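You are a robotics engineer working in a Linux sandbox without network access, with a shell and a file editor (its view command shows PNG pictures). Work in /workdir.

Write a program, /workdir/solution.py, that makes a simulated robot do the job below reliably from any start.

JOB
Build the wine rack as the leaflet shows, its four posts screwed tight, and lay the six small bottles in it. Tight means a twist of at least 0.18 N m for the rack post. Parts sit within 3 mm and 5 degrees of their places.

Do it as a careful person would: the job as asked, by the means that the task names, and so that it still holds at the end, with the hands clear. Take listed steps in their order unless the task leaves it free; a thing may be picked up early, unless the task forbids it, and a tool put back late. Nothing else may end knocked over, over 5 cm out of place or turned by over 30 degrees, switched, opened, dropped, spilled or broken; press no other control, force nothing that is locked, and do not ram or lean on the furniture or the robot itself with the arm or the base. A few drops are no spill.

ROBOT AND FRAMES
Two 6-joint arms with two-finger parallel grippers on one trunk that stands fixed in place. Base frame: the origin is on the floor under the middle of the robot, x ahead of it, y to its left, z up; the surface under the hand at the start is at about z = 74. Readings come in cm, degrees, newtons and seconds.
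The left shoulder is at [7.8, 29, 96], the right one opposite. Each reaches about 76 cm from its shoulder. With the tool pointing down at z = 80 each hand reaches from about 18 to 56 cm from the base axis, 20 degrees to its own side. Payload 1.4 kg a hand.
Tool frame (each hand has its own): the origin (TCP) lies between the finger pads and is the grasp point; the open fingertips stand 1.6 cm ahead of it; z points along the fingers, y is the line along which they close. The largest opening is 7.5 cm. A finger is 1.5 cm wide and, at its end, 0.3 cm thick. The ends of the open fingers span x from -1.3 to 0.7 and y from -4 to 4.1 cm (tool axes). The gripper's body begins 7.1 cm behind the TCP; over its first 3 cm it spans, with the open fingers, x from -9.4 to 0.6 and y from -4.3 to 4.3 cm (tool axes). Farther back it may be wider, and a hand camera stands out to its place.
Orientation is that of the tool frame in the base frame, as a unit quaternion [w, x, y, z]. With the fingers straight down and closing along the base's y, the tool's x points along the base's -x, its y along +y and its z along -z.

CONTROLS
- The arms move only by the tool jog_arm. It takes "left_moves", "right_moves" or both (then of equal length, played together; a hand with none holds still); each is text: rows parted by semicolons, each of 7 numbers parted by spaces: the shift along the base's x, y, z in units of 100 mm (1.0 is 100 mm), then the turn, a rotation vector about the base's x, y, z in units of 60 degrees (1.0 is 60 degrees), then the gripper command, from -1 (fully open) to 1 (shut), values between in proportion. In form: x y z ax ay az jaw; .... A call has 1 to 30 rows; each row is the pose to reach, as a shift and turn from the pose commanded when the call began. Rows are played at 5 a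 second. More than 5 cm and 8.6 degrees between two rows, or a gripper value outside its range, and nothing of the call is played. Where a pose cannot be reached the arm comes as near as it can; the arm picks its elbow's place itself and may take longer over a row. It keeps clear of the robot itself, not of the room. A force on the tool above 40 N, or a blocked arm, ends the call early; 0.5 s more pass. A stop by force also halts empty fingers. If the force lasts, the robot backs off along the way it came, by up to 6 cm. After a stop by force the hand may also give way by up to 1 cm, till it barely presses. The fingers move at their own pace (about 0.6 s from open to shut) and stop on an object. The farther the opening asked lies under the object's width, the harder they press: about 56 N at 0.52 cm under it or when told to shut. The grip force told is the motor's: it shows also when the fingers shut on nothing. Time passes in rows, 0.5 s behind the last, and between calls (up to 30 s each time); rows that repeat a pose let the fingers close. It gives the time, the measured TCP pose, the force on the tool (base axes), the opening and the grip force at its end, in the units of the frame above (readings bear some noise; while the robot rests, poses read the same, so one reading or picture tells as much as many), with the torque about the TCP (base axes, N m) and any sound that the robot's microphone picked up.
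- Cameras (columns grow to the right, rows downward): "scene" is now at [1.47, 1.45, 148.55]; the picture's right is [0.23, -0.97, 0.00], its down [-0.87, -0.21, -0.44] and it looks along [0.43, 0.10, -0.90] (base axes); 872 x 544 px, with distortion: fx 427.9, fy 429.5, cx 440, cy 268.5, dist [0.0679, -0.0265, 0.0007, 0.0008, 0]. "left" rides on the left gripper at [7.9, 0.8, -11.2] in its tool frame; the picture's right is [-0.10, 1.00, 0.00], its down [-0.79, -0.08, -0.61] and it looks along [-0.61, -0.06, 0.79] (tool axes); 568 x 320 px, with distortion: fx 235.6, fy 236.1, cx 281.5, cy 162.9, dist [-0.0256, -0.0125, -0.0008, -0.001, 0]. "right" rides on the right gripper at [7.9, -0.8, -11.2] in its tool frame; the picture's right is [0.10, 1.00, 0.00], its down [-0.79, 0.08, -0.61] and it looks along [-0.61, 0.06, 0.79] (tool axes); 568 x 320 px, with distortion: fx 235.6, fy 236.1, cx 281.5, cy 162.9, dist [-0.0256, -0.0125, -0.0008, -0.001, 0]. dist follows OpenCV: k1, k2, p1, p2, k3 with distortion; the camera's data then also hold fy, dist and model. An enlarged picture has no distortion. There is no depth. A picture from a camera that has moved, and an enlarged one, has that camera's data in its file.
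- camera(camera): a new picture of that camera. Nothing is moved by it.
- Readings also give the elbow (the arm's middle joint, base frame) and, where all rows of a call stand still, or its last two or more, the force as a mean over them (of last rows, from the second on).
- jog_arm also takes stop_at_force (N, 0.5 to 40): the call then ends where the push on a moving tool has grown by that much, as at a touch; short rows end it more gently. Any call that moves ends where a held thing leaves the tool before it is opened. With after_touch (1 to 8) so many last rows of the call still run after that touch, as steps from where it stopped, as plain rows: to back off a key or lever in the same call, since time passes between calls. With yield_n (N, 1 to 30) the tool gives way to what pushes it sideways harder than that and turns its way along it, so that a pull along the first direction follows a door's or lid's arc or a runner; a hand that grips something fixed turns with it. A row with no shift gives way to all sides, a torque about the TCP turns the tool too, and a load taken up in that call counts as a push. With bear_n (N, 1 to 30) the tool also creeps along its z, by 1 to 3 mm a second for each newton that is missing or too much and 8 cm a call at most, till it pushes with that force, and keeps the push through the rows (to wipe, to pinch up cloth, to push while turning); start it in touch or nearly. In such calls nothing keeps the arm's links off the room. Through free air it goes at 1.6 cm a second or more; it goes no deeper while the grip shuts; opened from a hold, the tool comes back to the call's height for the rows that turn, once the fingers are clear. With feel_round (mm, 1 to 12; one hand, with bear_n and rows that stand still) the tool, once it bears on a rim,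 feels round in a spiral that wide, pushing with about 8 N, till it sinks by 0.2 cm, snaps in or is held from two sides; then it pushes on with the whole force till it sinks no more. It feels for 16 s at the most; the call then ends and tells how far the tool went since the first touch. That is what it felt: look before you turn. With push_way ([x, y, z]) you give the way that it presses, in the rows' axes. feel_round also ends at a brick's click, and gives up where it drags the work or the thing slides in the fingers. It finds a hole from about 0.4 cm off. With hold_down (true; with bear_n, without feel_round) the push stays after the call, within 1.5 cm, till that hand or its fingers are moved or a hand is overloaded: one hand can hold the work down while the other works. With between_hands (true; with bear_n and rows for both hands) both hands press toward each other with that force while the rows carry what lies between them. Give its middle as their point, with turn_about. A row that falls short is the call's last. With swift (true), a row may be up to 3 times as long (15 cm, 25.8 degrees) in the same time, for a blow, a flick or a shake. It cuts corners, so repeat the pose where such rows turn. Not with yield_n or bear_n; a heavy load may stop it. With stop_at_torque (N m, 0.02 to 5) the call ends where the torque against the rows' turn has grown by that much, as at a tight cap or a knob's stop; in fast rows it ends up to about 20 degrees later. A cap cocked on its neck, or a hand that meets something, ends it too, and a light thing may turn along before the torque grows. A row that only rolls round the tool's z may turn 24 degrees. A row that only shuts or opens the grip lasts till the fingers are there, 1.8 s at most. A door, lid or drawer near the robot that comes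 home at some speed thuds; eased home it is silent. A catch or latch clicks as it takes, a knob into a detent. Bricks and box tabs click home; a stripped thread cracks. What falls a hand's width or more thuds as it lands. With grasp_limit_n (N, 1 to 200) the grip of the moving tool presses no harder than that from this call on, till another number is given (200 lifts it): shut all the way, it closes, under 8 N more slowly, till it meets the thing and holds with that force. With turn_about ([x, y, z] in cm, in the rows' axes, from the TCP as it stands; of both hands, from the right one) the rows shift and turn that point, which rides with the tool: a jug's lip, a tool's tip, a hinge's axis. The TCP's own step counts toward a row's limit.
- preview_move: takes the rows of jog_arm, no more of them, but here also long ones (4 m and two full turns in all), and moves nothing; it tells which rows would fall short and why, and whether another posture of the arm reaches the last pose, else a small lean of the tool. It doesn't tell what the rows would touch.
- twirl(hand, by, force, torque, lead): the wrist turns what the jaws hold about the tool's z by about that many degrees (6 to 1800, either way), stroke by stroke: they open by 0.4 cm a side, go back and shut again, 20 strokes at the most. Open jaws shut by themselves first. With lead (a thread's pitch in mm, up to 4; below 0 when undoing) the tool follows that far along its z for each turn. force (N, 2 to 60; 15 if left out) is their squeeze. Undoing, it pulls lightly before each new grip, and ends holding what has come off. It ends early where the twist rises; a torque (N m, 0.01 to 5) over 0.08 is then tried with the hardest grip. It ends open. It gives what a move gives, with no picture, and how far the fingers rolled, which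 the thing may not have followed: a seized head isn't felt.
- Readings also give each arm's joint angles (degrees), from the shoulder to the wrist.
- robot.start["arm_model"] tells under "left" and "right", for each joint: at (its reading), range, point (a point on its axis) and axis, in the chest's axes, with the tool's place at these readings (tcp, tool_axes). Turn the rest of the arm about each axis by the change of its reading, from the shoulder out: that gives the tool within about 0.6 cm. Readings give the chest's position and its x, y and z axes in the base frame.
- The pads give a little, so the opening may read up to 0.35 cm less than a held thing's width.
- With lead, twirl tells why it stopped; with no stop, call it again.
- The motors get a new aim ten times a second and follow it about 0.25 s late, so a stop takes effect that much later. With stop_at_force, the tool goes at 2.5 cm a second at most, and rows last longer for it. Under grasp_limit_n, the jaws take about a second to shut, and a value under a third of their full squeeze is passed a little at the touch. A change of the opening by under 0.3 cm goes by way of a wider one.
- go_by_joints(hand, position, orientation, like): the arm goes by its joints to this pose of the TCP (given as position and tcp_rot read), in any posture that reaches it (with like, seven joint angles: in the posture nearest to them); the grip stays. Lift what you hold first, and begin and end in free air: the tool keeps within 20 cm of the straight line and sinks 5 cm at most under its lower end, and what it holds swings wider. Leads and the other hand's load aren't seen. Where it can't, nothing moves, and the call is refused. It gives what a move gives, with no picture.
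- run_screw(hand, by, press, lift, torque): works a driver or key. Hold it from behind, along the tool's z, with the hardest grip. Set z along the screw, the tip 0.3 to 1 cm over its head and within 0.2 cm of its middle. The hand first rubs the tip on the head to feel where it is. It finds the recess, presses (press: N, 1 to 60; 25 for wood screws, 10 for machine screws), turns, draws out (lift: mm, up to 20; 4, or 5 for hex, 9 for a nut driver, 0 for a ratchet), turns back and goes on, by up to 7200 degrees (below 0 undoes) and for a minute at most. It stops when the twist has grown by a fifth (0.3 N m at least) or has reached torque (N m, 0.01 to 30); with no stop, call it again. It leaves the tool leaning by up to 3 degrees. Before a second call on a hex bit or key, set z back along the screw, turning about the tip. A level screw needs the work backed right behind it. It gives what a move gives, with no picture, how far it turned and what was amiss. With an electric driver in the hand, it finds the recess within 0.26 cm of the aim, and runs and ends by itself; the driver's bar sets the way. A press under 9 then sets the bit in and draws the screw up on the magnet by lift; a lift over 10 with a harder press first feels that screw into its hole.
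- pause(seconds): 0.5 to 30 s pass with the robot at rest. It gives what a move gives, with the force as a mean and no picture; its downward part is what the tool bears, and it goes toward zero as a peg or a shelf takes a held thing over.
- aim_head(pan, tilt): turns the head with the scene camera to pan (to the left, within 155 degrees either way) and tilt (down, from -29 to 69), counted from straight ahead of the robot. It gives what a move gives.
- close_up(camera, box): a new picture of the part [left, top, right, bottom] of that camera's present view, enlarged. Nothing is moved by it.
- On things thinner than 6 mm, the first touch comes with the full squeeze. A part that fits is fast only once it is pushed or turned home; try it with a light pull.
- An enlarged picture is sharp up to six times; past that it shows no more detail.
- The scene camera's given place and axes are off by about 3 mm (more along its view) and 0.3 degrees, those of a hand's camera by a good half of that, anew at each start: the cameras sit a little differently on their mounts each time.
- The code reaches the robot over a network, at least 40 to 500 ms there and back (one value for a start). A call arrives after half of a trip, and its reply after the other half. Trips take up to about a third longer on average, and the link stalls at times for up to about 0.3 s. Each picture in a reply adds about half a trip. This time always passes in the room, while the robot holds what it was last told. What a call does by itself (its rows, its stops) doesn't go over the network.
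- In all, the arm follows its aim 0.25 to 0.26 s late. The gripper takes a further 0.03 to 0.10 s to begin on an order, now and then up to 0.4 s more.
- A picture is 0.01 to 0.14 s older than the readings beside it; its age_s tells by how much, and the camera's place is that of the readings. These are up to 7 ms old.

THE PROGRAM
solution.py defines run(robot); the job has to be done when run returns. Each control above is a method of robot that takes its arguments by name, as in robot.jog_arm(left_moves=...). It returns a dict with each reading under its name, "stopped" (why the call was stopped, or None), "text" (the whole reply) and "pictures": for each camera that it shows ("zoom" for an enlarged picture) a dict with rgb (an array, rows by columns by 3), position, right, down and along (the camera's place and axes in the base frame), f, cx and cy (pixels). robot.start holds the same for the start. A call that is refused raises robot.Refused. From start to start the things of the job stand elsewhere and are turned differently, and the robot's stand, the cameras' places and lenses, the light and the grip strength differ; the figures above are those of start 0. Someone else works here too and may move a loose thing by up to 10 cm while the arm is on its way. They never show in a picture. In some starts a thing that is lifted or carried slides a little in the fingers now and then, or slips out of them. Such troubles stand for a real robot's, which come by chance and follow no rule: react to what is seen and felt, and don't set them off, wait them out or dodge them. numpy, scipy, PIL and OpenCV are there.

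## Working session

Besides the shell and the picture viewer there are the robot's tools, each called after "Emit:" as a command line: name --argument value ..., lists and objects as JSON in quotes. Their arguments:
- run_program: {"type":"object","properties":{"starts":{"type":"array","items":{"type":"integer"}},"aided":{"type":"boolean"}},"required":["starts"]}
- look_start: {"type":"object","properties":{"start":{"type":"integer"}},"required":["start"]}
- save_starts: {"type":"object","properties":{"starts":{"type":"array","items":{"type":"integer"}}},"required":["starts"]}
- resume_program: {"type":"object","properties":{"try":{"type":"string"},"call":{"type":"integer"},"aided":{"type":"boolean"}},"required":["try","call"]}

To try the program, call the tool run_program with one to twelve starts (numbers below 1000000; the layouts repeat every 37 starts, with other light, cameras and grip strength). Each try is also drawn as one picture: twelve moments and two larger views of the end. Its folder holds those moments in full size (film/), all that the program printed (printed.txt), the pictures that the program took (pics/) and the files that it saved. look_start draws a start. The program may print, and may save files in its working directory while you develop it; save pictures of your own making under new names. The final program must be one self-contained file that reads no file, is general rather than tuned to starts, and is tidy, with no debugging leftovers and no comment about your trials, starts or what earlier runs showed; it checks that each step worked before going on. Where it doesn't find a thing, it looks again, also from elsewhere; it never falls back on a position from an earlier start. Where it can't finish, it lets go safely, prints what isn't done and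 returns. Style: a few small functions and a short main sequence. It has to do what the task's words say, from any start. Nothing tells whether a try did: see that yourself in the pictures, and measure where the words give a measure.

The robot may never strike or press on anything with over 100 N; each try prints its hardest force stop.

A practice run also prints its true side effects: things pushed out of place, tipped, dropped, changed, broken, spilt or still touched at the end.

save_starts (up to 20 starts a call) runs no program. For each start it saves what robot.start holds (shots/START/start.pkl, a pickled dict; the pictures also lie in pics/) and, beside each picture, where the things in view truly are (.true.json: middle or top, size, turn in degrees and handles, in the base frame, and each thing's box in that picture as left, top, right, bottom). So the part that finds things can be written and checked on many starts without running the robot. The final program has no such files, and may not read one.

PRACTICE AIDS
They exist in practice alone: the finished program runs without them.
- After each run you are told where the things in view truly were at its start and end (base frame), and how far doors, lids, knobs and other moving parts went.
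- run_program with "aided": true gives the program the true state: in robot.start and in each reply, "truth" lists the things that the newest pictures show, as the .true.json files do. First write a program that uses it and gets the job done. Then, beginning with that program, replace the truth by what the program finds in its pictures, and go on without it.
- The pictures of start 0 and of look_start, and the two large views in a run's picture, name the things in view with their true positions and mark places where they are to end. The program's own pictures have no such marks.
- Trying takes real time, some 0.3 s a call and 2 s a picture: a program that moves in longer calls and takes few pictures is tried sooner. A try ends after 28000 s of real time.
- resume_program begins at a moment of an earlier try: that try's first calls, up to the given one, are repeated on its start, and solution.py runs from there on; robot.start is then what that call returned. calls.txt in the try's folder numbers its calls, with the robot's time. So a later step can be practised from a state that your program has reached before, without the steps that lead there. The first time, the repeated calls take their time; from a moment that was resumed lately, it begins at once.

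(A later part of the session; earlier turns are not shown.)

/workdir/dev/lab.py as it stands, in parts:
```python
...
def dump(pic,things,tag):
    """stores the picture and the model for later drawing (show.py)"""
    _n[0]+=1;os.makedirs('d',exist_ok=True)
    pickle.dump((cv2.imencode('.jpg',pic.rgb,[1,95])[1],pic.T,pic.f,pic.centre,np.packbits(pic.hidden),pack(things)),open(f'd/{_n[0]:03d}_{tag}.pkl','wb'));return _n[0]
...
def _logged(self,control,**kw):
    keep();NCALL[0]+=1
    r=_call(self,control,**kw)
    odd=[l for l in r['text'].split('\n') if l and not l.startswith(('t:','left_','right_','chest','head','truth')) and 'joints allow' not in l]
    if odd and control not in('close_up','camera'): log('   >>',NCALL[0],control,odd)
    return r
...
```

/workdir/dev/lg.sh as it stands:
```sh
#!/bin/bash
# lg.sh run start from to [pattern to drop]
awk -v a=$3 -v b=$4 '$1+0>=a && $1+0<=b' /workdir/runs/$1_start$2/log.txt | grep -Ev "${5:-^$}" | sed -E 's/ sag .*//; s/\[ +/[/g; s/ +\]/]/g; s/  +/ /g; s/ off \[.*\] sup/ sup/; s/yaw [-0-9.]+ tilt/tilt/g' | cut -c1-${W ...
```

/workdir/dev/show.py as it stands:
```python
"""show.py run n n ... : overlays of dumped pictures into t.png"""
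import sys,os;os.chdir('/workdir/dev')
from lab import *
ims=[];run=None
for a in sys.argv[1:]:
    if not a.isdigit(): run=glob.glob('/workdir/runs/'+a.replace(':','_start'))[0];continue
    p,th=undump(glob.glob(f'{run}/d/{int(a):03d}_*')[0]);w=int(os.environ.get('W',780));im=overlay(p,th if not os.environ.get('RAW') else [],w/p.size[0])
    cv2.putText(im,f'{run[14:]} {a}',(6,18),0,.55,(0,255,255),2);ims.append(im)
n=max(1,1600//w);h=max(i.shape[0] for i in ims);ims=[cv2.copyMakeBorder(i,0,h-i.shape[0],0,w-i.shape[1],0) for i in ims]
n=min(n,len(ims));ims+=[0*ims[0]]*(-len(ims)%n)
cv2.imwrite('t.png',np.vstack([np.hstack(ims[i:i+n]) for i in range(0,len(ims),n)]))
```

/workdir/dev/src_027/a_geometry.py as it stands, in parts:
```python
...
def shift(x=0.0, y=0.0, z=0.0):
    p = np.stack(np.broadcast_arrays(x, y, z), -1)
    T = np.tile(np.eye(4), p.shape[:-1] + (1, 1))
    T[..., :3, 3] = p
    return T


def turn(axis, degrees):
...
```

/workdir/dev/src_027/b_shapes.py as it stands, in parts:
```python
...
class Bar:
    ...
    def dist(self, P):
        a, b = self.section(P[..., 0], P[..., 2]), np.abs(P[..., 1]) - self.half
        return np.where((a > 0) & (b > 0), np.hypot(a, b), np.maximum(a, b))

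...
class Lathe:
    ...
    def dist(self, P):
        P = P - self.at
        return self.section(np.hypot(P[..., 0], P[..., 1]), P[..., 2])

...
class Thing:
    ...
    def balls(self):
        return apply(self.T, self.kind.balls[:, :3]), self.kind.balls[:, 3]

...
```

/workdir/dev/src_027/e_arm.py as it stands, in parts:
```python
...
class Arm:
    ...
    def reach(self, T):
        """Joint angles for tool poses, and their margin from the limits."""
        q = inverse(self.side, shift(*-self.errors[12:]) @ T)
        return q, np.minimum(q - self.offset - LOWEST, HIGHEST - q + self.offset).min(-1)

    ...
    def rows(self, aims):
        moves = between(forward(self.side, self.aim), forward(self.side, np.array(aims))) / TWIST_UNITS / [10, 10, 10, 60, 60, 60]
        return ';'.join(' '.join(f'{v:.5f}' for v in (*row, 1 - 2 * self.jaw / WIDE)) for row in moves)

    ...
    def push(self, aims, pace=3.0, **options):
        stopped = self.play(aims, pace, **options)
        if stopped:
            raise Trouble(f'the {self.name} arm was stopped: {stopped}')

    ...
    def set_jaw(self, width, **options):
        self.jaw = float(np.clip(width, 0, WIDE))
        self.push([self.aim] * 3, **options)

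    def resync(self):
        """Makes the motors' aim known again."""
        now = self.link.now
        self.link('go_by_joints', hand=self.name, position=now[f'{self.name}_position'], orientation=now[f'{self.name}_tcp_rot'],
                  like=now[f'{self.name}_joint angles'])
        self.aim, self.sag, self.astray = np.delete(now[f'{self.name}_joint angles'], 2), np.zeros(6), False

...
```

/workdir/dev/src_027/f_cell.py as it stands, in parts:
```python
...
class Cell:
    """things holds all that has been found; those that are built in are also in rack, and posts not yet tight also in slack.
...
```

```bash
cd /workdir && W=170 dev/lg.sh 027 16 1150 1215 'move' ; echo ......; W=200 dev/lg.sh 027 16 1180 1194 | tail -12;  echo ......; W=170 dev/lg.sh 027 16 1352 1380 'move'
```

```text
 1151.1 hover 7 [0. 0.12 0.54 0.03 0.12 0.5]
 1152.2 track 344 base(37,1,76.1) 9 [0. 0.01 0. 0. 0. -0.04] 0.76 259
 1152.2 views [-0. 0. 0. 0. -0.04 -0.02 0.11 -0.02 -0.25 -0. 0. 0.1]
 1152.2 track 345 346 bottle(37,-6,79.5) 1 [-0. -0.1 -0.05 -0.77 -0.03 -0.21] 0.85 61
 1152.2 watch miss [-0.01 0.03 0.01 -0.13 0.03 0.02] true-model [0.28 0.28 -0.02] tilt 90 | base true-model [0.2 0.36 -0.] tilt 0
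 1158.4 track 348 base(37,1,76.1) 9 [-0.03 0.05 0. 0. 0. -0.29] 0.74 472
 1158.4 views [-0. -0.02 -0.03 0.05 0. 0.04 0.01 0.02 -0.01 0.01 0.01 -0.05]
 1158.4 track 349 350 bottle(37,-6,79.5) 1 [-0.03 -0.1 -0.09 0.52 0.66 -1.14] 0.84 76
 1158.4 FINISH bottle(37,-6,79.5) miss [0. 0.02 0. 0. 0.02 0.] true-model [0.35 0.32 -0.] tilt 90 | base true-model [0.23 0.32 -0.] tilt 0
 1158.4 PICK call 664 r bottle rail(35,-24,76.2) g9 cost 2.3 -> [42.47 1. 84.1] FINAL [] true-model [0.15 0.16 -0.] tilt 0
 1180.3 track 352 bottle rail(35,-24,76.2) 1 [0.03 -0.16 0.03 -0. 0.16 0.21] 0.91 128
 1183.3 track 354 bottle rail(36,-25,76.2) 1 [0.97 -0.53 -0. -0.94 0.08 0.12] 0.56 154
 1185.7 track 356 bottle rail(36,-25,76.1) 1 [-0.15 -0.03 -0.1 -0.65 1.11 0.17] 0.55 133
 1192.5 >> 679 jog_arm ['stops so far: 1, the hardest at 40 N', 'stopped in row 1 (right hand): the force on the tool passed its limit at 40 N (the readings are from afte
 1192.5 TROUBLE call 679 the right arm was stopped: stopped in row 1 (right hand): the force on the tool passed its limit at 40 N (the readings are from after the stop); 
 1192.5 shut 0.0
 1193.3 >> 680 jog_arm ['stops so far: 1, the hardest at 40 N']
 1194.7 >> 681 jog_arm ['stops so far: 1, the hardest at 40 N']
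 1197.0 >> 682 jog_arm ['stops so far: 1, the hardest at 40 N']
 1197.0 SURVEY call 682
 1203.8 >> 683 jog_arm ['stops so far: 1, the hardest at 40 N']
 1205.0 >> 684 jog_arm ['stops so far: 1, the hardest at 40 N']
 1206.3 >> 685 jog_arm ['stops so far: 1, the hardest at 40 N']
 1206.3 track 357 base(37,1,76.1) 10 [0.11 0.16 0. 0. 0. -0.54] 0.85 1020
 1206.3 track 358 board(35,-29,74.5) 1 [0.19 0.18 0.09 -1.06 1.23 -0.72] 0.87 125
 1206.3 track 359 board(34,35,74.3) 1 [-0.05 -0.06 -0.11 -1.01 -0.68 -0.47] 0.99 112
 1206.3 track 360 bottle(55,-43,83.2) 1 [0.04 -0.05 -0.05 -0.04 0.02 0.] 0.93 95
 1206.3 track 361 bottle(26,48,83.3) 1 [-0.03 -0.08 0.05 -0.03 0.07 -0.] 0.76 91
 1206.3 track 362 bottle(33,40,84.0) 1 [0.01 0.02 -0.02 0.01 0. 0.] 0.81 90
 1206.3 track 363 bottle rail(36,-25,76.1) 1 [0. 0. 0. 0. 0. 0.] 0.40 290
 1206.3 track 364 cross tie(27,-35,75.4) 1 [0.02 -0.01 -0.02 -0.01 0.27 0.02] 0.98 108
 1206.3 track 365 cross tie(40,57,74.6) 1 [0.02 0.02 -0.04 -0.23 0.11 0.08] 0.99 128
 1206.3 track 366 neck rail(19,6,75.8) 1 [-0.04 -0.13 -0.01 -0.05 -0.08 -0.23] 0.99 89
 1206.3 WEEDED ['bottle rail(36,-25,76.1)']
 1206.3 find 367 0.3s ['bottle rail(41,-26,76.2) 0.95'] lacking []
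 1206.3 PICK call 691 r bottle rail(41,-26,76.2) g9 cost 2.4 -> [42.58 1.11 84.1] FINAL [] true-model [0.12 0.14 0.] tilt 0
 1209.7 >> 692 jog_arm ['stops so far: 1, the hardest at 40 N']
......
 1185.7 move r 4 [38.08 -24.67 80.62] err [0.39 -0.23 0.02 -0.43 0.06 0.23] dq [-0.44 0.64 -0.91 0.33 0.03 -0.79]
 1185.7 look r 355 ok moved [-0.16 0.21 -0.02 0.21 0.17 0.3] sup 0.75 668
 1185.7 track 356 bottle rail(36,-25,76.1) 1 [-0.15 -0.03 -0.1 -0.65 1.11 0.17] 0.55 133
 1187.2 move r 2 [38.31 -24.27 79.53] err [0.16 0.15 -0. -0.02 -0.23 0.05] dq [0.24 0.24 -0.22 -0.22 0.16 0.14]
 1188.6 move r 3 [39.94 -24.53 77.72] err [0.44 -0.06 0.64 0.11 -0.53 0.35] dq [-0.34 -0.87 -0.72 0.97 -0.31 -0.62]
 1189.5 move r 1 [39.81 -24.51 77.58] err [0.31 -0.04 0.5 -0.4 -0.67 0.24] dq [0.06 -0.77 -0.32 0.47 0.39 -0.42]
 1190.5 move r 1 [39.82 -24.36 77.59] err [0.32 0.11 0.51 -0.12 -0.71 0.48] dq [0.16 -0.77 -0.32 0.37 0.09 -0.42]
 1191.5 move r 1 [39.87 -24.56 77.55] err [0.37 -0.09 0.47 -0.21 -0.73 0.14] dq [-0.14 -0.67 -0.32 0.27 0.19 -0.42]
 1192.5 >> 679 jog_arm ['stops so far: 1, the hardest at 40 N', 'stopped in row 1 (right hand): the force on the tool passed its limit at 40 N (the readings are from after the stop); the commanded pos
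 1192.5 TROUBLE call 679 the right arm was stopped: stopped in row 1 (right hand): the force on the tool passed its limit at 40 N (the readings are from after the stop); the commanded pose is now the 
 1192.5 shut 0.0
 1193.3 >> 680 jog_arm ['stops so far: 1, the hardest at 40 N']
......
 1352.3 >> 806 jog_arm ['stops so far: 1, the hardest at 40 N']
 1353.7 >> 807 jog_arm ['stops so far: 1, the hardest at 40 N']
 1354.7 >> 808 jog_arm ['stops so far: 1, the hardest at 40 N']
 1355.7 >> 809 jog_arm ['stops so far: 1, the hardest at 40 N']
 1355.7 hover 15 [-0.08 0.23 1.81 -0.1 0.23 1.83]
 1357.0 >> 810 jog_arm ['stops so far: 1, the hardest at 40 N']
 1357.0 track 446 base(37,1,76.1) 12 [-0. -0. -0. -0. -0. -0.07] 0.77 697
 1357.0 views [-0.01 0. 0.01 0.05 -0.06 0.04 -0. -0.03 0.06 0.05 -0.1 0.02]
 1357.0 track 447 448 cross tie(37,15,87.0) 1 [-0.08 -0.04 0.05 1.1 0.22 0.] 0.94 153
 1357.0 watch miss [-0.03 -0.03 0.7 -0.1 -0.03 0.61] true-model [0.22 0.12 0.04] tilt 1 | base true-model [0.16 0.17 -0.] tilt 0
 1359.5 >> 814 jog_arm ['stops so far: 1, the hardest at 40 N']
 1359.5 track 450 base(37,1,76.1) 12 [0. 0. -0. -0. 0. 0.01] 0.79 685
 1359.5 views [-0.01 -0.01 0.01 0.09 -0.05 0.04 0. -0.01 0.01 0.04 -0.11 0.04]
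 1359.5 track 451 452 cross tie(37,15,86.3) 1 [0.05 0.02 0.03 0.09 -0.38 -0.] 0.91 151
 1359.5 watch miss [-0.04 -0.06 0.02 -0.07 -0.06 -0.] true-model [0.16 0.12 0.09] tilt 1 | base true-model [0.15 0.17 -0.] tilt 0
 1361.8 >> 818 jog_arm ['stops so far: 1, the hardest at 40 N']
 1363.6 >> 819 jog_arm ['stops so far: 1, the hardest at 40 N']
 1366.0 >> 820 jog_arm ['stops so far: 1, the hardest at 40 N']
 1366.0 track 454 base(37,1,76.1) 12 [0.01 -0.01 0. -0. 0. 0.03] 0.76 918
 1366.0 views [-0.03 -0.02 0.01 0.08 -0.06 0.07 -0.01 0. 0.03 0.04 -0.09 0.15]
 1366.0 track 455 456 cross tie(37,15,86.3) 1 [-0.07 0.06 0. 0.12 0.1 0.21] 0.94 231
 1366.0 FINISH cross tie(37,15,86.3) miss [0. 0. -0. 0. 0. -0.] true-model [0.1 0.18 0.1] tilt 0 | base true-model [0.15 0.17 -0.] tilt 0
 1366.0 SURVEY call 823
 1377.0 >> 824 jog_arm ['stops so far: 1, the hardest at 40 N']
 1378.6 >> 825 jog_arm ['stops so far: 1, the hardest at 40 N']
 1378.6 track 457 base(37,1,76.1) 13 [0.05 0.05 0. 0. 0. 0.02] 0.86 1390
 1378.6 track 458 board(35,-29,74.6) 1 [-0.09 0.04 0.09 0.12 -0.14 0.07] 0.96 125
 1378.6 track 459 board(34,35,74.3) 1 [0. 0.02 -0.02 -0.01 -0.06 -0.03] 0.99 112
 1378.6 track 460 bottle(55,-44,83.2) 1 [0.02 -0.03 -0.02 -0.04 0.01 -0.] 0.93 95
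 1378.6 track 461 bottle(26,48,83.3) 1 [-0.02 -0.06 0.05 -0.08 -0.01 0.01] 0.76 91
 1378.6 track 462 bottle(33,40,84.0) 1 [0.02 0.01 -0.02 -0.03 -0.03 0.] 0.79 90
 1378.6 track 463 cross tie(27,-35,75.4) 1 [-0. -0.01 -0.01 -0.06 0.2 -0.02] 0.98 108
 1378.6 SURVEY call 831
 1378.6 track 464 base(37,1,76.1) 13 [-0. -0. -0. -0. 0. -0.] 0.86 1390
 1378.6 track 465 board(35,-29,74.6) 1 [-0.02 0.01 0.04 0.03 0.03 0.01] 0.98 125
 1378.6 track 466 board(34,35,74.2) 1 [0.02 0.02 -0.04 0.03 -0.05 0.01] 0.99 112
 1378.6 track 467 bottle(55,-44,83.1) 1 [0.03 -0.04 -0.04 -0.05 0.01 0.] 0.94 95
 1378.6 track 468 bottle(26,48,83.4) 1 [-0.04 -0.08 0.07 -0.07 0.02 -0.] 0.76 91
 1378.6 track 469 bottle(33,40,84.0) 1 [0.01 0.01 -0.02 -0.02 -0.01 -0.] 0.80 90
 1378.6 track 470 cross tie(27,-35,75.4) 1 [0. -0.01 -0.01 -0.06 0.19 0.01] 0.97 108
 1378.6 SURVEY call 837
 1378.6 track 471 base(37,1,76.1) 13 [-0. 0. 0. 0. 0. 0.] 0.86 1390
 1378.6 track 472 board(35,-29,74.6) 1 [-0.04 0.01 0.03 0.07 -0.09 0.05] 0.97 125
 1378.6 track 473 board(34,35,74.2) 1 [0.05 0.02 -0.03 0.09 0.12 0.03] 0.99 111
 1378.6 track 474 bottle(55,-44,83.1) 1 [0.03 -0.03 -0.04 -0.04 -0.01 -0.] 0.94 95
 1378.6 track 475 bottle(26,48,83.5) 1 [-0.03 -0.05 0.03 -0.08 0.06 -0.] 0.76 91
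 1378.6 track 476 bottle(33,40,84.0) 1 [0.01 0.01 -0.02 0. 0. -0.] 0.80 90
 1378.6 track 477 cross tie(27,-36,75.3) 1 [-0. -0.01 -0.01 -0.06 0.28 -0.] 0.97 108
 1378.6 SURVEY call 843
 1378.6 track 478 base(37,1,76.1) 13 [0. -0. 0. 0. 0. 0.01] 0.87 1390
 1378.6 track 479 board(35,-29,74.7) 1 [-0.03 0.01 0.01 0.06 -0.11 0.03] 0.98 125
 1378.6 track 480 board(34,35,74.1) 1 [0.02 0.01 -0.04 0.01 -0.06 0.02] 0.99 111
 1378.6 track 481 bottle(55,-44,83.1) 1 [0.01 -0.02 -0.01 -0.05 -0.04 -0.] 0.94 95
 1378.6 track 482 bottle(26,48,83.5) 1 [-0.03 -0.06 0.04 -0.07 0.07 0.] 0.78 91
 1378.6 track 483 bottle(33,40,83.9) 1 [0.01 0.01 -0.02 -0.02 0.02 -0.] 0.80 90
 1378.6 track 484 cross tie(27,-36,75.3) 1 [0. -0.01 -0.01 -0.04 0.14 -0.] 0.97 108
 1378.6 SURVEY call 849
 1378.6 track 485 base(37,1,76.1) 13 [-0. 0. -0. -0. -0. -0.01] 0.86 1390
 1378.6 track 486 board(35,-29,74.7) 1 [-0.01 0.01 0.03 0.01 0.06 0.01] 0.96 125
 1378.6 track 487 board(34,35,74.1) 1 [0.05 0.02 -0.04 0.09 0.11 0.03] 0.99 111
 1378.6 track 488 bottle(55,-44,83.1) 1 [0.01 -0.01 -0.02 -0.01 -0. 0.] 0.94 95
 1378.6 track 489 bottle(26,48,83.6) 1 [-0.04 -0.09 0.09 -0.05 0.02 -0.] 0.77 91
 1378.6 track 490 bottle(33,40,83.9) 1 [0.01 0.01 -0.02 -0.01 -0.01 0.] 0.83 90
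 1378.6 track 491 cross tie(27,-36,75.3) 1 [0. -0.01 -0.02 -0.08 0.26 -0.01] 0.97 107
 1378.6 SURVEY call 855
 1378.6 track 492 base(37,1,76.1) 13 [-0. 0. 0. -0. 0. 0.] 0.86 1390
 1378.6 track 493 board(35,-29,74.7) 1 [-0.02 0.01 0.02 0.03 -0.04 0.01] 0.98 125
 1378.6 track 494 board(35,35,74.1) 1 [0.05 0.02 -0.03 0.11 0.15 0.09] 0.99 111
 1378.6 track 495 bottle(55,-44,83.0) 1 [0.01 -0.01 -0.02 0.01 0. 0.] 0.93 95
 1378.6 track 496 bottle(26,48,83.6) 1 [-0.02 -0.06 0.06 -0.06 -0.01 -0.] 0.75 91
 1378.6 track 497 bottle(33,40,83.9) 1 [0.01 0.01 -0.02 0.01 0.01 0.] 0.81 90
 1378.6 track 498 cross tie(27,-36,75.3) 1 [0. -0.01 -0.02 -0.08 0.19 -0.01] 0.98 106
 1378.6 SURVEY call 861
 1378.6 track 499 base(37,1,76.1) 13 [-0. -0. 0. 0. 0. -0.] 0.86 1390
 1378.6 track 500 board(35,-29,74.7) 1 [-0.01 0. 0.01 0.01 0.01 0.01] 0.96 125
 1378.6 track 501 board(35,35,74.0) 1 [0.01 0.01 -0.04 -0.01 -0.08 -0.01] 0.99 111
 1378.6 track 502 bottle(56,-44,83.0) 1 [0.01 -0.01 -0.01 0.01 -0.01 0.] 0.93 95
 1378.6 track 503 bottle(26,48,83.7) 1 [-0.02 -0.05 0.04 -0.05 0.01 -0.] 0.76 91
 1378.6 track 504 bottle(33,40,83.9) 1 [0.01 0.03 -0.02 0.02 0.01 0.] 0.79 90
 1378.6 track 505 cross tie(27,-36,75.3) 1 [0. -0.01 -0.01 -0.03 0.13 -0.01] 0.98 106
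 1378.6 SURVEY call 867
 1378.6 track 506 base(37,1,76.1) 13 [0. -0. 0. -0. 0. 0.01] 0.86 1390
 1378.6 track 507 board(35,-29,74.8) 1 [-0.03 0.01 0.03 0.06 -0.06 0.03] 0.98 125
 1378.6 track 508 board(35,35,74.0) 1 [0.05 0.02 -0.03 0.12 0.16 0.06] 0.98 111
 1378.6 track 509 bottle(56,-44,83.0) 1 [-0. 0. 0.01 -0.02 -0. -0.] 0.93 95
 1378.6 track 510 bottle(26,48,83.7) 1 [-0. -0.01 -0.01 -0.07 0.01 -0.] 0.75 91
 1378.6 track 511 bottle(33,40,83.9) 1 [-0.01 -0.01 0.01 -0. -0. 0.] 0.81 90
 1378.6 track 512 cross tie(27,-36,75.3) 1 [0. -0. -0. -0.03 0.08 -0.] 0.98 106
 1378.6 SURVEY call 873
 1378.6 track 513 base(37,1,76.1) 13 [-0. 0. 0. 0. 0. -0.] 0.86 1390
 1378.6 track 514 board(35,-29,74.8) 1 [-0.01 0. 0.01 0.02 -0.02 0.] 0.98 126
 1378.6 track 515 board(35,35,74.0) 1 [0.04 0.02 -0.04 0.06 0.08 0.03] 0.99 111
 1378.6 track 516 bottle(55,-44,83.0) 1 [-0.01 0. 0.01 -0.02 0.01 0.] 0.93 95
 1378.6 track 517 bottle(26,48,83.7) 1 [-0.02 -0.04 0.03 -0.04 0.03 0.] 0.77 91
 1378.6 track 518 bottle(33,40,83.9) 1 [0.01 0. -0.02 -0.02 0. 0.] 0.83 90
 1378.6 track 519 cross tie(27,-36,75.3) 1 [0. -0.01 -0.02 -0.04 0.14 0.] 0.98 106
 1378.6 SURVEY call 879
 1378.6 track 520 base(37,1,76.1) 13 [0. 0. -0. 0. 0. -0.] 0.86 1390
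 1378.6 track 521 board(35,-29,74.8) 1 [-0.03 0. -0. 0.05 -0.13 0.03] 0.97 125
 1378.6 track 522 board(35,35,73.9) 1 [-0.01 0.01 -0.03 -0.02 -0.15 -0.02] 0.98 111
 1378.6 track 523 bottle(56,-44,83.0) 1 [0.01 -0.01 -0.01 -0. 0. 0.] 0.93 95
 1378.6 track 524 bottle(26,48,83.7) 1 [0.02 0.01 -0.02 -0.03 -0.04 0.] 0.75 91
 1378.6 track 525 bottle(33,40,83.9) 1 [-0. -0. -0. -0.01 0. -0.] 0.84 90
 1378.6 track 526 cross tie(27,-36,75.3) 1 [-0.01 -0. -0. -0.09 0.44 -0.01] 0.97 106
 1378.6 track 528 base(37,1,76.1) 13 [-0.01 -0.02 0. -0. 0. -0.07] 0.70 1390
 1378.6 ENDVIEW 527 (np.float64(0.702158273381295), 1390) ['bottle 0.80 0.38', 'neck r 0.95 0.65', 'post 0.95 0.66', 'post 0.98 0.62', 'post 0.89 0.69', 'post 0.94 0.38',
```

View /workdir/runs/027_start16/film.png

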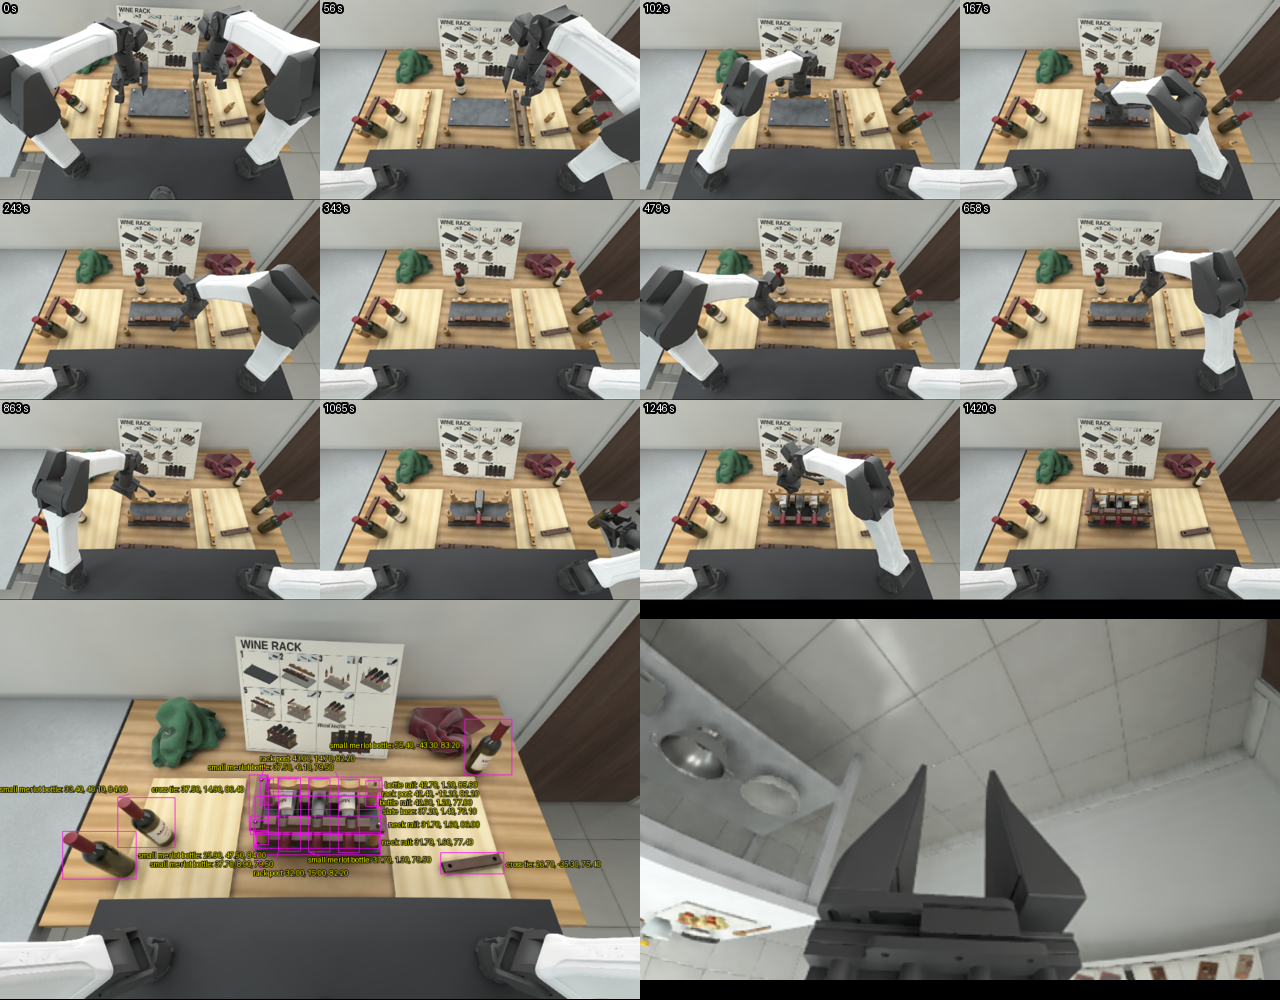

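```bash
cd /workdir && sed -i "s/ and 'joints allow' not in l\]/ and 'joints allow' not in l and not l.startswith('stops so far')]/" dev/lab.py; grep -E "find" runs/027_start77/log.txt | cut -c1-400 | head -8; W=190 dev/lg.sh 027 77 1046 1200 | grep -vE "track [0-9]+ (bottle|cross|neck|board)" | head -70
```

```text
   14.1  find 1 3.5s ['base(38,-12,76.1) 0.89', 'leaflet(64,-19,87.2) 1.00', 'board(35,-45,74.4) 0.56', 'board(36,19,74.4) 0.99', 'bottle(28,-14,76.5) 0.86', 'bottle(26,41,83.2) 0.91', 'bottle(41,31,84.0) 0.88', 'bottle(66,-51,76.5) 0.79', 'bottle(20,-52,84.0) 0.81', 'bottle(20,24,84.0) 0.79', 'neck rail(36,8,76.6) 0.94', 'neck rail(43,-64,75.8) 0.94', 'bottle rail(35,-39,76.2) 0.96', 'bottle rail
   31.3  find 6 0.7s [] lacking ['post']
   37.8  find 8 0.7s [] lacking ['post']
   45.1  find 10 0.6s [] lacking ['post']
   65.8  find 12 0.6s [] lacking ['post']
   72.2  find 14 0.7s [] lacking ['post']
   77.9  find 16 0.6s [] lacking ['post']
   99.0  find 18 0.6s [] lacking ['post']
 1047.5 move l 8 [41.69 0.25 88.72] err [0.12 -0.14 -0.22 0.02 -0.3 0.33] dq [0.11 0.34 -0.04 -0.39 0.24 0.44]
 1047.5 look l 269 ok moved [-0.12 -0.04 -0.14 -0.11 0.19 -0.11] sup 0.81 767
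 1047.5 track 270 base(38,-12,76.1) 6 [-0. 0.12 -0. -0. 0. -0.35] 0.72 275
 1047.5 views [0.19 0.09 -0.26 -0.04 0.48 0.24 0.05 -0.02 -0.15 0.02 -0. -0.02]
 1047.5 post seen [0.05 0.1 -0.01 -0.04 0.31 -0.] (np.float64(0.7986577181208053), 149) [271, 272]
 1047.5 FINISH post(43,2,82.2) true-model [-0.17 0.03 0.05] tilt 0 | base true-model [-0.15 0.05 -0.] tilt 0
 1047.5 PICK call 550 r post(20,-4,75.3) g13 cost 22.3 -> [30.99 -32.52 76.1] [] true-model [11.92 5.05 6.9] tilt 0
 1077.5 move l 7 [-10.24 55.66 105.31] err [-0.36 0.48 0.35 1.24 1.67 -0.23] dq [0.33 -0.34 -0.27 -1.36 0.67 -0.08]
 1087.3 move r 1 [20.28 -3.11 94.68] err [-0.31 0.44 -0.21 0.36 0.37 0.25] dq [0.63 0.44 -0.08 -0.48 -0.55 0.31]
 1087.3 look r 273 ok moved [0.33 0.15 -0.01 0.07 -0.67 0.22] sup 0.85 998
 1087.3 track 274 post(20,-4,75.3) 1 [-0.14 0.19 -0.01 0.03 -0.03 -1.31] 0.63 49
 1091.1 move r 1 [20.58 -3.79 82.79] err [0.08 -0.3 -0.09 -0.31 0.21 0.3] dq [-0.33 0.11 0.21 0.11 0.1 -0.63]
 1091.1 look r 275 ok moved [0.06 0.17 0.01 0.17 -0.05 0.37] sup 0.83 629
 1091.1 track 276 post(20,-4,75.3) 1 [0.11 -0.15 0.02 -0.13 0.71 0.86] 0.83 46
 1094.0 move r 4 [20.15 -3.67 79.81] err [0.02 0.11 0.07 0.18 -0.19 -0.46] dq [0.02 -0.21 0.04 -0.13 -0.02 0.49]
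 1094.0 look r 277 ok moved [0.23 -0.12 0.01 -0.17 -0.09 -0.32] sup 0.77 519
 1094.0 track 278 post(20,-4,75.2) 1 [0.06 -0.03 0.02 -0.36 0.72 0.64] 0.55 85
 1096.4 move r 2 [20.16 -3.98 78.59] err [0.13 -0.16 -0.06 0.16 -0.12 -0.01] dq [-0.32 -0.18 0.43 -0.41 0.06 -0.31]
 1097.7 >> 562 jog_arm ["right hand out of reach, approached as far as the arm can: row 2 (row 2: the arm would meet the robot's body; short by 0.9 cm and 0.0 degrees)"]
 1097.7 move r 3 [19.96 -4.13 77.67] err [0.43 -0.07 1.76 0.03 0.07 -0.02] dq [-0.69 -2.33 -1.17 3.58 0.05 -0.68]
 1098.8 >> 563 jog_arm ["right hand out of reach, approached as far as the arm can: row 1 (row 1: the arm would meet the robot's body; short by 0.6 cm and 1.0 degrees)"]
 1098.8 move r 2 [19.92 -4.1 77.62] err [0.39 -0.04 1.7 0.01 0.06 -0.02] dq [-0.59 -2.23 -1.17 3.48 0.05 -0.58]
 1099.8 >> 564 jog_arm ["right hand out of reach, approached as far as the arm can: row 1 (row 1: the arm would meet the robot's body; short by 0.5 cm and 1.0 degrees)"]
 1099.8 move r 2 [19.92 -4.1 77.62] err [0.39 -0.04 1.7 0.01 0.06 -0.02] dq [-0.59 -2.23 -1.17 3.48 0.05 -0.58]
 1100.9 >> 565 jog_arm ["right hand out of reach, approached as far as the arm can: row 1 (row 1: the arm would meet the robot's body; short by 0.5 cm and 1.0 degrees)"]
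 1100.9 move r 2 [19.92 -4.1 77.62] err [0.39 -0.04 1.7 0.01 0.06 -0.02] dq [-0.59 -2.23 -1.17 3.48 0.05 -0.58]
 1106.4 TROUBLE call 568 the fingers did not close on it
 1106.4 shut 4.47
 1111.9 move r 8 [22.91 -2.18 87.44] err [1.51 1.07 2.01 1.08 -0.42 0.37] dq [-0.96 1.02 -6.84 4.86 -0.05 -1.37]
 1111.9 SURVEY call 571
 1111.9 resync right [1.3 -1.39 6.74 -4.7 1.1 2.96]
 1123.2 move r 1 [-10.52 -54.87 105.41] err [-0.01 0.28 0.49 -0.36 0.48 0.13] dq [-0.21 -0.71 -0.33 0.46 0.1 -0.38]
 1123.2 track 279 base(38,-12,76.1) 6 [0.02 -0. -0. 0. -0. 0.01] 0.89 887
 1123.2 track 292 post(19,-3,75.2) 1 [-0.66 1.01 0.12 -0.6 0.79 -1.35] 0.59 39
 1123.2 PICK call 580 r post(19,-3,75.2) g13 cost 26.9 -> [51.31 -8.41 75.3] [] true-model [12.5 4.12 6.96] tilt 0
 1149.1 move r 1 [19.62 -2.83 94.05] err [-0.67 -0.32 -0.75 -2.13 1.62 -0.06] dq [0.52 1.18 0.96 0.47 -0.3 0.53]
 1149.1 look r 293 ok moved [0.4 0.08 -0.07 0.23 -0.6 0.23] sup 0.87 914
 1149.1 track 294 post(19,-3,75.2) 1 [0.12 -0.26 -0.01 0.04 -0.09 0.91] 0.64 47
 1152.8 move r 1 [20.59 -2.46 82.31] err [0.23 0.23 -0.49 -0.02 -0.12 -0.11] dq [-0.07 1.06 -0.51 -0.61 0.1 0.05]
 1152.8 look r 295 ok moved [-0.06 0.19 0.02 0.19 -0.06 0.2] sup 0.78 569
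 1152.8 track 296 post(19,-3,75.2) 1 [-0.05 0.18 0.04 -0.32 0.64 0.56] 0.87 46
 1155.3 move r 3 [19.84 -2.72 79.58] err [0.11 0.01 -0.11 -0.07 -0.06 0.17] dq [-0.08 0.29 -0.22 -0.02 0.13 -0.23]
 1155.3 look r 297 ok moved [0.27 -0.16 0.02 -0.3 -0.1 -0.33] sup 0.74 473
 1155.3 track 298 post(19,-3,75.2) 1 [0.02 0.04 -0.01 -0.1 0.14 -0.06] 0.52 85
 1157.3 >> 589 jog_arm ["right hand out of reach, approached as far as the arm can: row 1 (row 1: the arm would meet the robot's body; short by 0.4 cm and 1.0 degrees)"]
 1157.3 move r 2 [20.11 -2.88 79.42] err [0.56 -0.09 0.78 -0.37 -0.25 -0.2] dq [-0.69 -0.53 -1.3 2.06 0.51 -0.4]
 1158.4 >> 590 jog_arm ["right hand out of reach, approached as far as the arm can: row 1 (row 1: the arm would meet the robot's body; short by 0.7 cm and 1.0 degrees)"]
 1158.4 move r 1 [20.06 -2.96 79.36] err [0.51 -0.17 0.72 -0.54 -0.14 -0.19] dq [-0.69 -0.43 -1.2 2.06 0.51 -0.4]
 1159.5 >> 591 jog_arm ["right hand out of reach, approached as far as the arm can: row 1 (row 1: the arm would meet the robot's body; short by 0.7 cm and 1.0 degrees)"]
 1159.5 move r 1 [20.04 -2.94 79.36] err [0.49 -0.15 0.72 -0.48 -0.06 -0.22] dq [-0.69 -0.43 -1.2 2.06 0.41 -0.4]
 1160.6 >> 592 jog_arm ["right hand out of reach, approached as far as the arm can: row 1 (row 1: the arm would meet the robot's body; short by 0.5 cm and 0.0 degrees)"]
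 1160.6 move r 1 [19.99 -2.92 79.36] err [0.44 -0.13 0.72 -0.48 -0.06 -0.12] dq [-0.59 -0.43 -1.2 2.06 0.41 -0.4]
 1161.7 >> 593 jog_arm ["right hand out of reach, approached as far as the arm can: row 1 (row 1: the arm would meet the robot's body; short by 0.5 cm and 1.0 degrees)"]
 1161.7 move r 4 [19.99 -2.92 79.36] err [1.02 0.16 3.45 -0.48 -0.06 -0.12] dq [-1.12 -3.42 -3.89 7.79 0.51 -0.93]
 1162.8 >> 594 jog_arm ["right hand out of reach, approached as far as the arm can: row 1 (row 1: the arm would meet the robot's body; short by 1.8 cm and 1.0 degrees)"]
 1162.8 move r 4 [19.99 -2.92 79.36] err [1.02 0.16 3.45 -0.48 -0.06 -0.12] dq [-1.12 -3.42 -3.89 7.79 0.51 -0.93]
 1163.9 >> 595 jog_arm ["right hand out of reach, approached as far as the arm can: row 1 (row 1: the arm would meet the robot's body; short by 1.7 cm and 1.0 degrees)"]
 1163.9 move r 4 [19.97 -2.95 79.38] err [0.99 0.12 3.46 -0.57 -0.01 -0.11] dq [-1.12 -3.42 -3.89 7.89 0.51 -0.93]
 1165.4 >> 596 jog_arm ["right hand out of reach, approached as far as the arm can: row 3 (row 3: the arm would meet the robot's body; short by 1.1 cm and 0.0 degrees)"]
 1165.4 move r 4 [20.14 -2.69 80.6] err [1.16 0.38 4.69 -1.41 0.54 -0.11] dq [-1.12 -3.52 -6.69 11.79 0.51 -0.93]
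 1170.8 TROUBLE call 599 the fingers did not close on it
 1170.8 shut 4.55
 1175.7 >> 602 jog_arm ['right hand out of reach, approached as far as the arm can: row 5 (row 5: joint 4 at its end (1 is at the shoulder); short by 1.2 cm and 2.0 degrees)']
 1175.7 move r 7 [24.86 1.8 95.28] err [1.62 2.12 2.82 4.46 -2.45 1.24] dq [-0.14 2.02 -11.34 4.42 -0.26 -1.47]
 1175.7 SURVEY call 602
 1175.7 resync right [2.33 2.45 12.54 -5.62 -0.07 2.42]
 1187.5 move r 1 [-11.1 -54.46 104.83] err [-0.61 0.64 -0.06 0.22 0.98 -0.02] dq [-1.09 -0.82 1.12 -0.7 0.64 -1.26]
 1187.5 track 299 base(38,-12,76.1) 6 [0. -0. 0. 0. -0. -0.01] 0.89 887
 1187.5 track 312 post(19,-3,75.2) 1 [0. -0.11 0.03 0.34 0.06 0.57] 0.79 38
 1187.5 PICK call 611 l post(19,-3,75.2) g13 cost 27.6 -> [50.91 42.81 75.3] [] true-model [12.48 4.12 6.97] tilt 0
```

View /workdir/runs/027_start77/film.png

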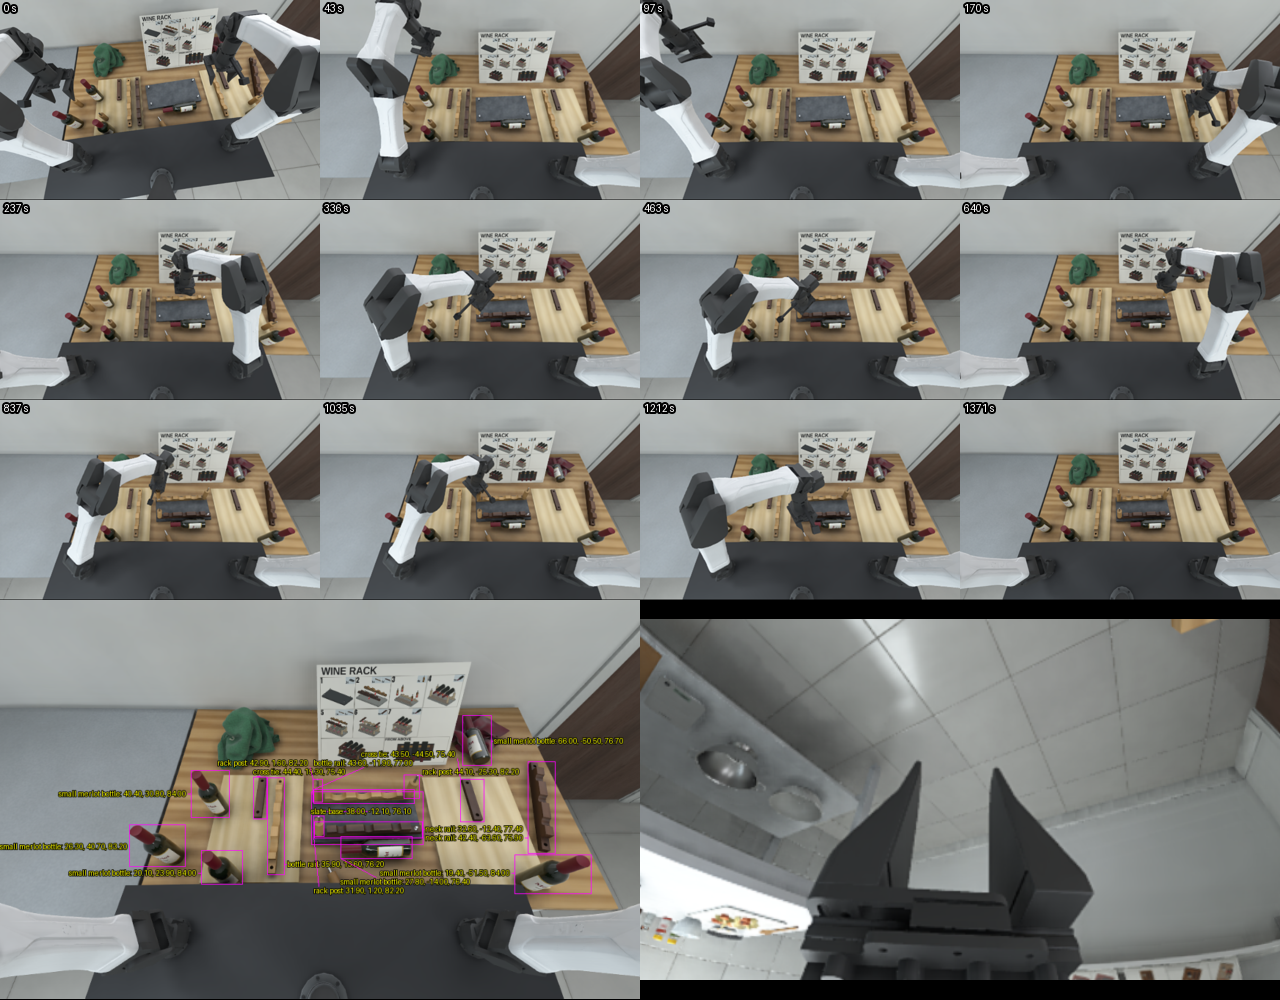

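```bash
cd /workdir/dev && grep -E " find" ../runs/027_start77/log.txt | cut -c1-700 | sed -n '1p;9,30p' | cut -c1-900 | tail -n +1 | awk 'NR==1{print substr($0,400)} NR>1' | tail -8; python3 show.py 027:77 273 275 277 279; cat show.py t8.py
```

```text
l(36,13,76.2) 0.90', 'cross tie(44,-45,75.4) 0.99', 'cross tie(45,19,75.4) 0.98', 'post(38,41,79.0) 0.91', 'post(26,-55,79.8) 0.98', 'post(27,26,79.8) 0.97'] lacking ['post']
  106.7  find 20 0.6s [] lacking ['post']
  114.5  find 22 0.5s [] lacking ['post']
  135.9  find 24 0.6s [] lacking ['post']
  143.8  find 26 0.5s [] lacking ['post']
  151.8  find 28 0.5s [] lacking ['post']
  151.8  find 29 0.5s ['post(20,-4,75.3) 0.84'] lacking []
"""show.py run n n ... : overlays of dumped pictures into t.png"""
import sys,os;os.chdir('/workdir/dev')
from lab import *
ims=[];run=None
for a in sys.argv[1:]:
    if not a.isdigit(): run=glob.glob('/workdir/runs/'+a.replace(':','_start'))[0];continue
    p,th=undump(glob.glob(f'{run}/d/{int(a):03d}_*')[0]);w=int(os.environ.get('W',780));im=overlay(p,th if not os.environ.get('RAW') else [],w/p.size[0])
    cv2.putText(im,f'{run[14:]} {a}',(6,18),0,.55,(0,255,255),2);ims.append(im)
n=max(1,1600//w);h=max(i.shape[0] for i in ims);ims=[cv2.copyMakeBorder(i,0,h-i.shape[0],0,w-i.shape[1],0) for i in ims]
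n=min(n,len(ims));ims+=[0*ims[0]]*(-len(ims)%n)
cv2.imwrite('t.png',np.vstack([np.hstack(ims[i:i+n]) for i in range(0,len(ims),n)]))
"""dry run of the planner: things jump to their goals"""
from lab import *
import lab
def fix(c,f):
    for t in c.all(NECK_RAIL):
        if t.middle[1]<-70: t.T=shift(18.9,6.1,74)@turn("z",87)
def dry(c):
    n=0;c.base.T=building_site(c);t0=time.process_time();out=[]
    for t in c.loose():
        if (c.base.dist(t.balls[0])-t.balls[1]).min()<.5:
            sp,_=free_spots(c,t,t.kind.rests[:1],300);t.T=sp[np.argmax(np.abs(sp[:,1,3]-c.base.T[1,3])>25)];out.append('(cleared '+t.kind.name+')')
    for name,groups in LEAFLET_STEPS.items():
        for kind,slots in groups:
            slots=list(slots);k=0
            while slots and c.loose([kind]):
                k+=1
                if k>14: out.append('LOOP');return out
                try:
                    s=best_step(c,c.loose([kind]),c.base.T@np.array(slots));tag=''
                    while s.blockers and len(tag)<3: s=step_aside(c,s.blockers[0]);tag+='!'
                except Trouble as e: out.append(f'FAIL {e} {[nm(t) for t in c.loose([kind])]}');break
                a=nm(s.thing);s.thing.T=s.goal;gi=[g is s.grasp for g in GRASPS[s.thing.kind]].index(True)
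                if s.final: c.rack.append(s.thing);slots.pop(int(np.argmin([norm((c.base.T@x)[:3,3]-s.goal[:3,3]) for x in slots])))
                out.append(f'{tag}{a if not s.final or s.cost>4 else a[0]}{s.arm.name[0].upper()}{gi}:{s.cost:.1f}'+('' if s.final else '>'+nm(s.thing)[len(s.thing.kind.name):]))
    return out+[f'{time.process_time()-t0:.0f}s']
for f in sys.argv[1:]:
    c=offline(f,float(os.environ.get("T",75)));[setattr(a,"held",None) for a in c.arms];fix(c,f);c.rack=c.all(BASE);print(f,*dry(c),flush=True)
```

View /workdir/dev/t.png

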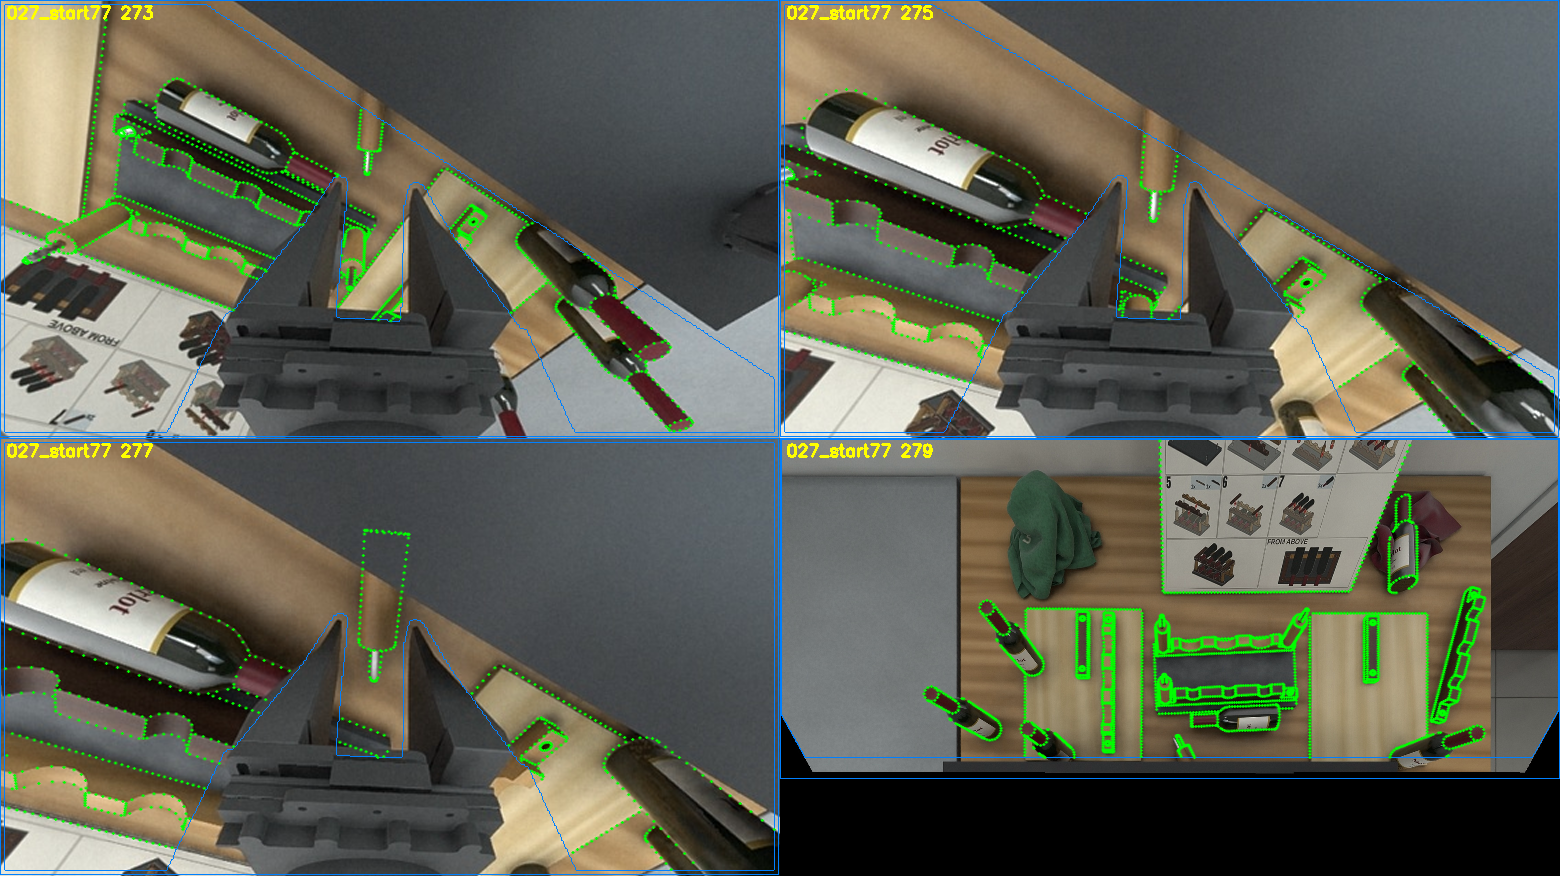

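```bash
cd /workdir && cat > solution.py <<'E'
import sys;sys.path.insert(0,'/workdir/dev')
from lab import *
def run(robot):
    c=Cell(robot);a=c.arms[1];l=c.arms[0]
    for arm in c.arms: arm.resync()
    l.push([l.aim + [0, -12, 0, -8, 0, 0], np.r_[PARK[0], -12, 100, 70, PARK[4:]], PARK], 4)
    a.set_jaw(4.4)
    rng=np.random.default_rng(int(abs(robot.start['right_position'][1])*1000));out=[];t0=time.time()
    while len(out)<350 and time.time()-t0<330:
        d=rng.uniform(0,360)
        T=shift(rng.uniform(16,30),rng.uniform(-40,12),rng.uniform(75,84))@turn('z',d)@turn('y',rng.uniform(0,50))@turn('z',rng.uniform(0,360))@turn('y',180)
        q,m=a.reach(T)
        if m<3: continue
        ce,r=a.balls(q,4.4);g=(c.fixed[0].dist(ce)-r).min()
        if not -2<g<3.5: continue
        q1,m1=a.reach(shift(3,0,9)@T)
        if m1<1: continue
        aims=list(np.linspace(a.aim,q1,4)[1:])+[a.reach(shift(3*k,0,9*k)@T)[0] for k in (.5,.25,0)]
        try: txt=robot.preview_move(right_moves=a.rows(aims))['text']
        except robot.Refused as e: txt='REFUSED '+str(e)
        out.append((q,txt))
        if len(out)<4: print(round(g,1),txt[:400])
    pickle.dump(out,open('prev.pkl','wb'));print(len(out),time.time()-t0)
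E
```

```text
(no output)
```

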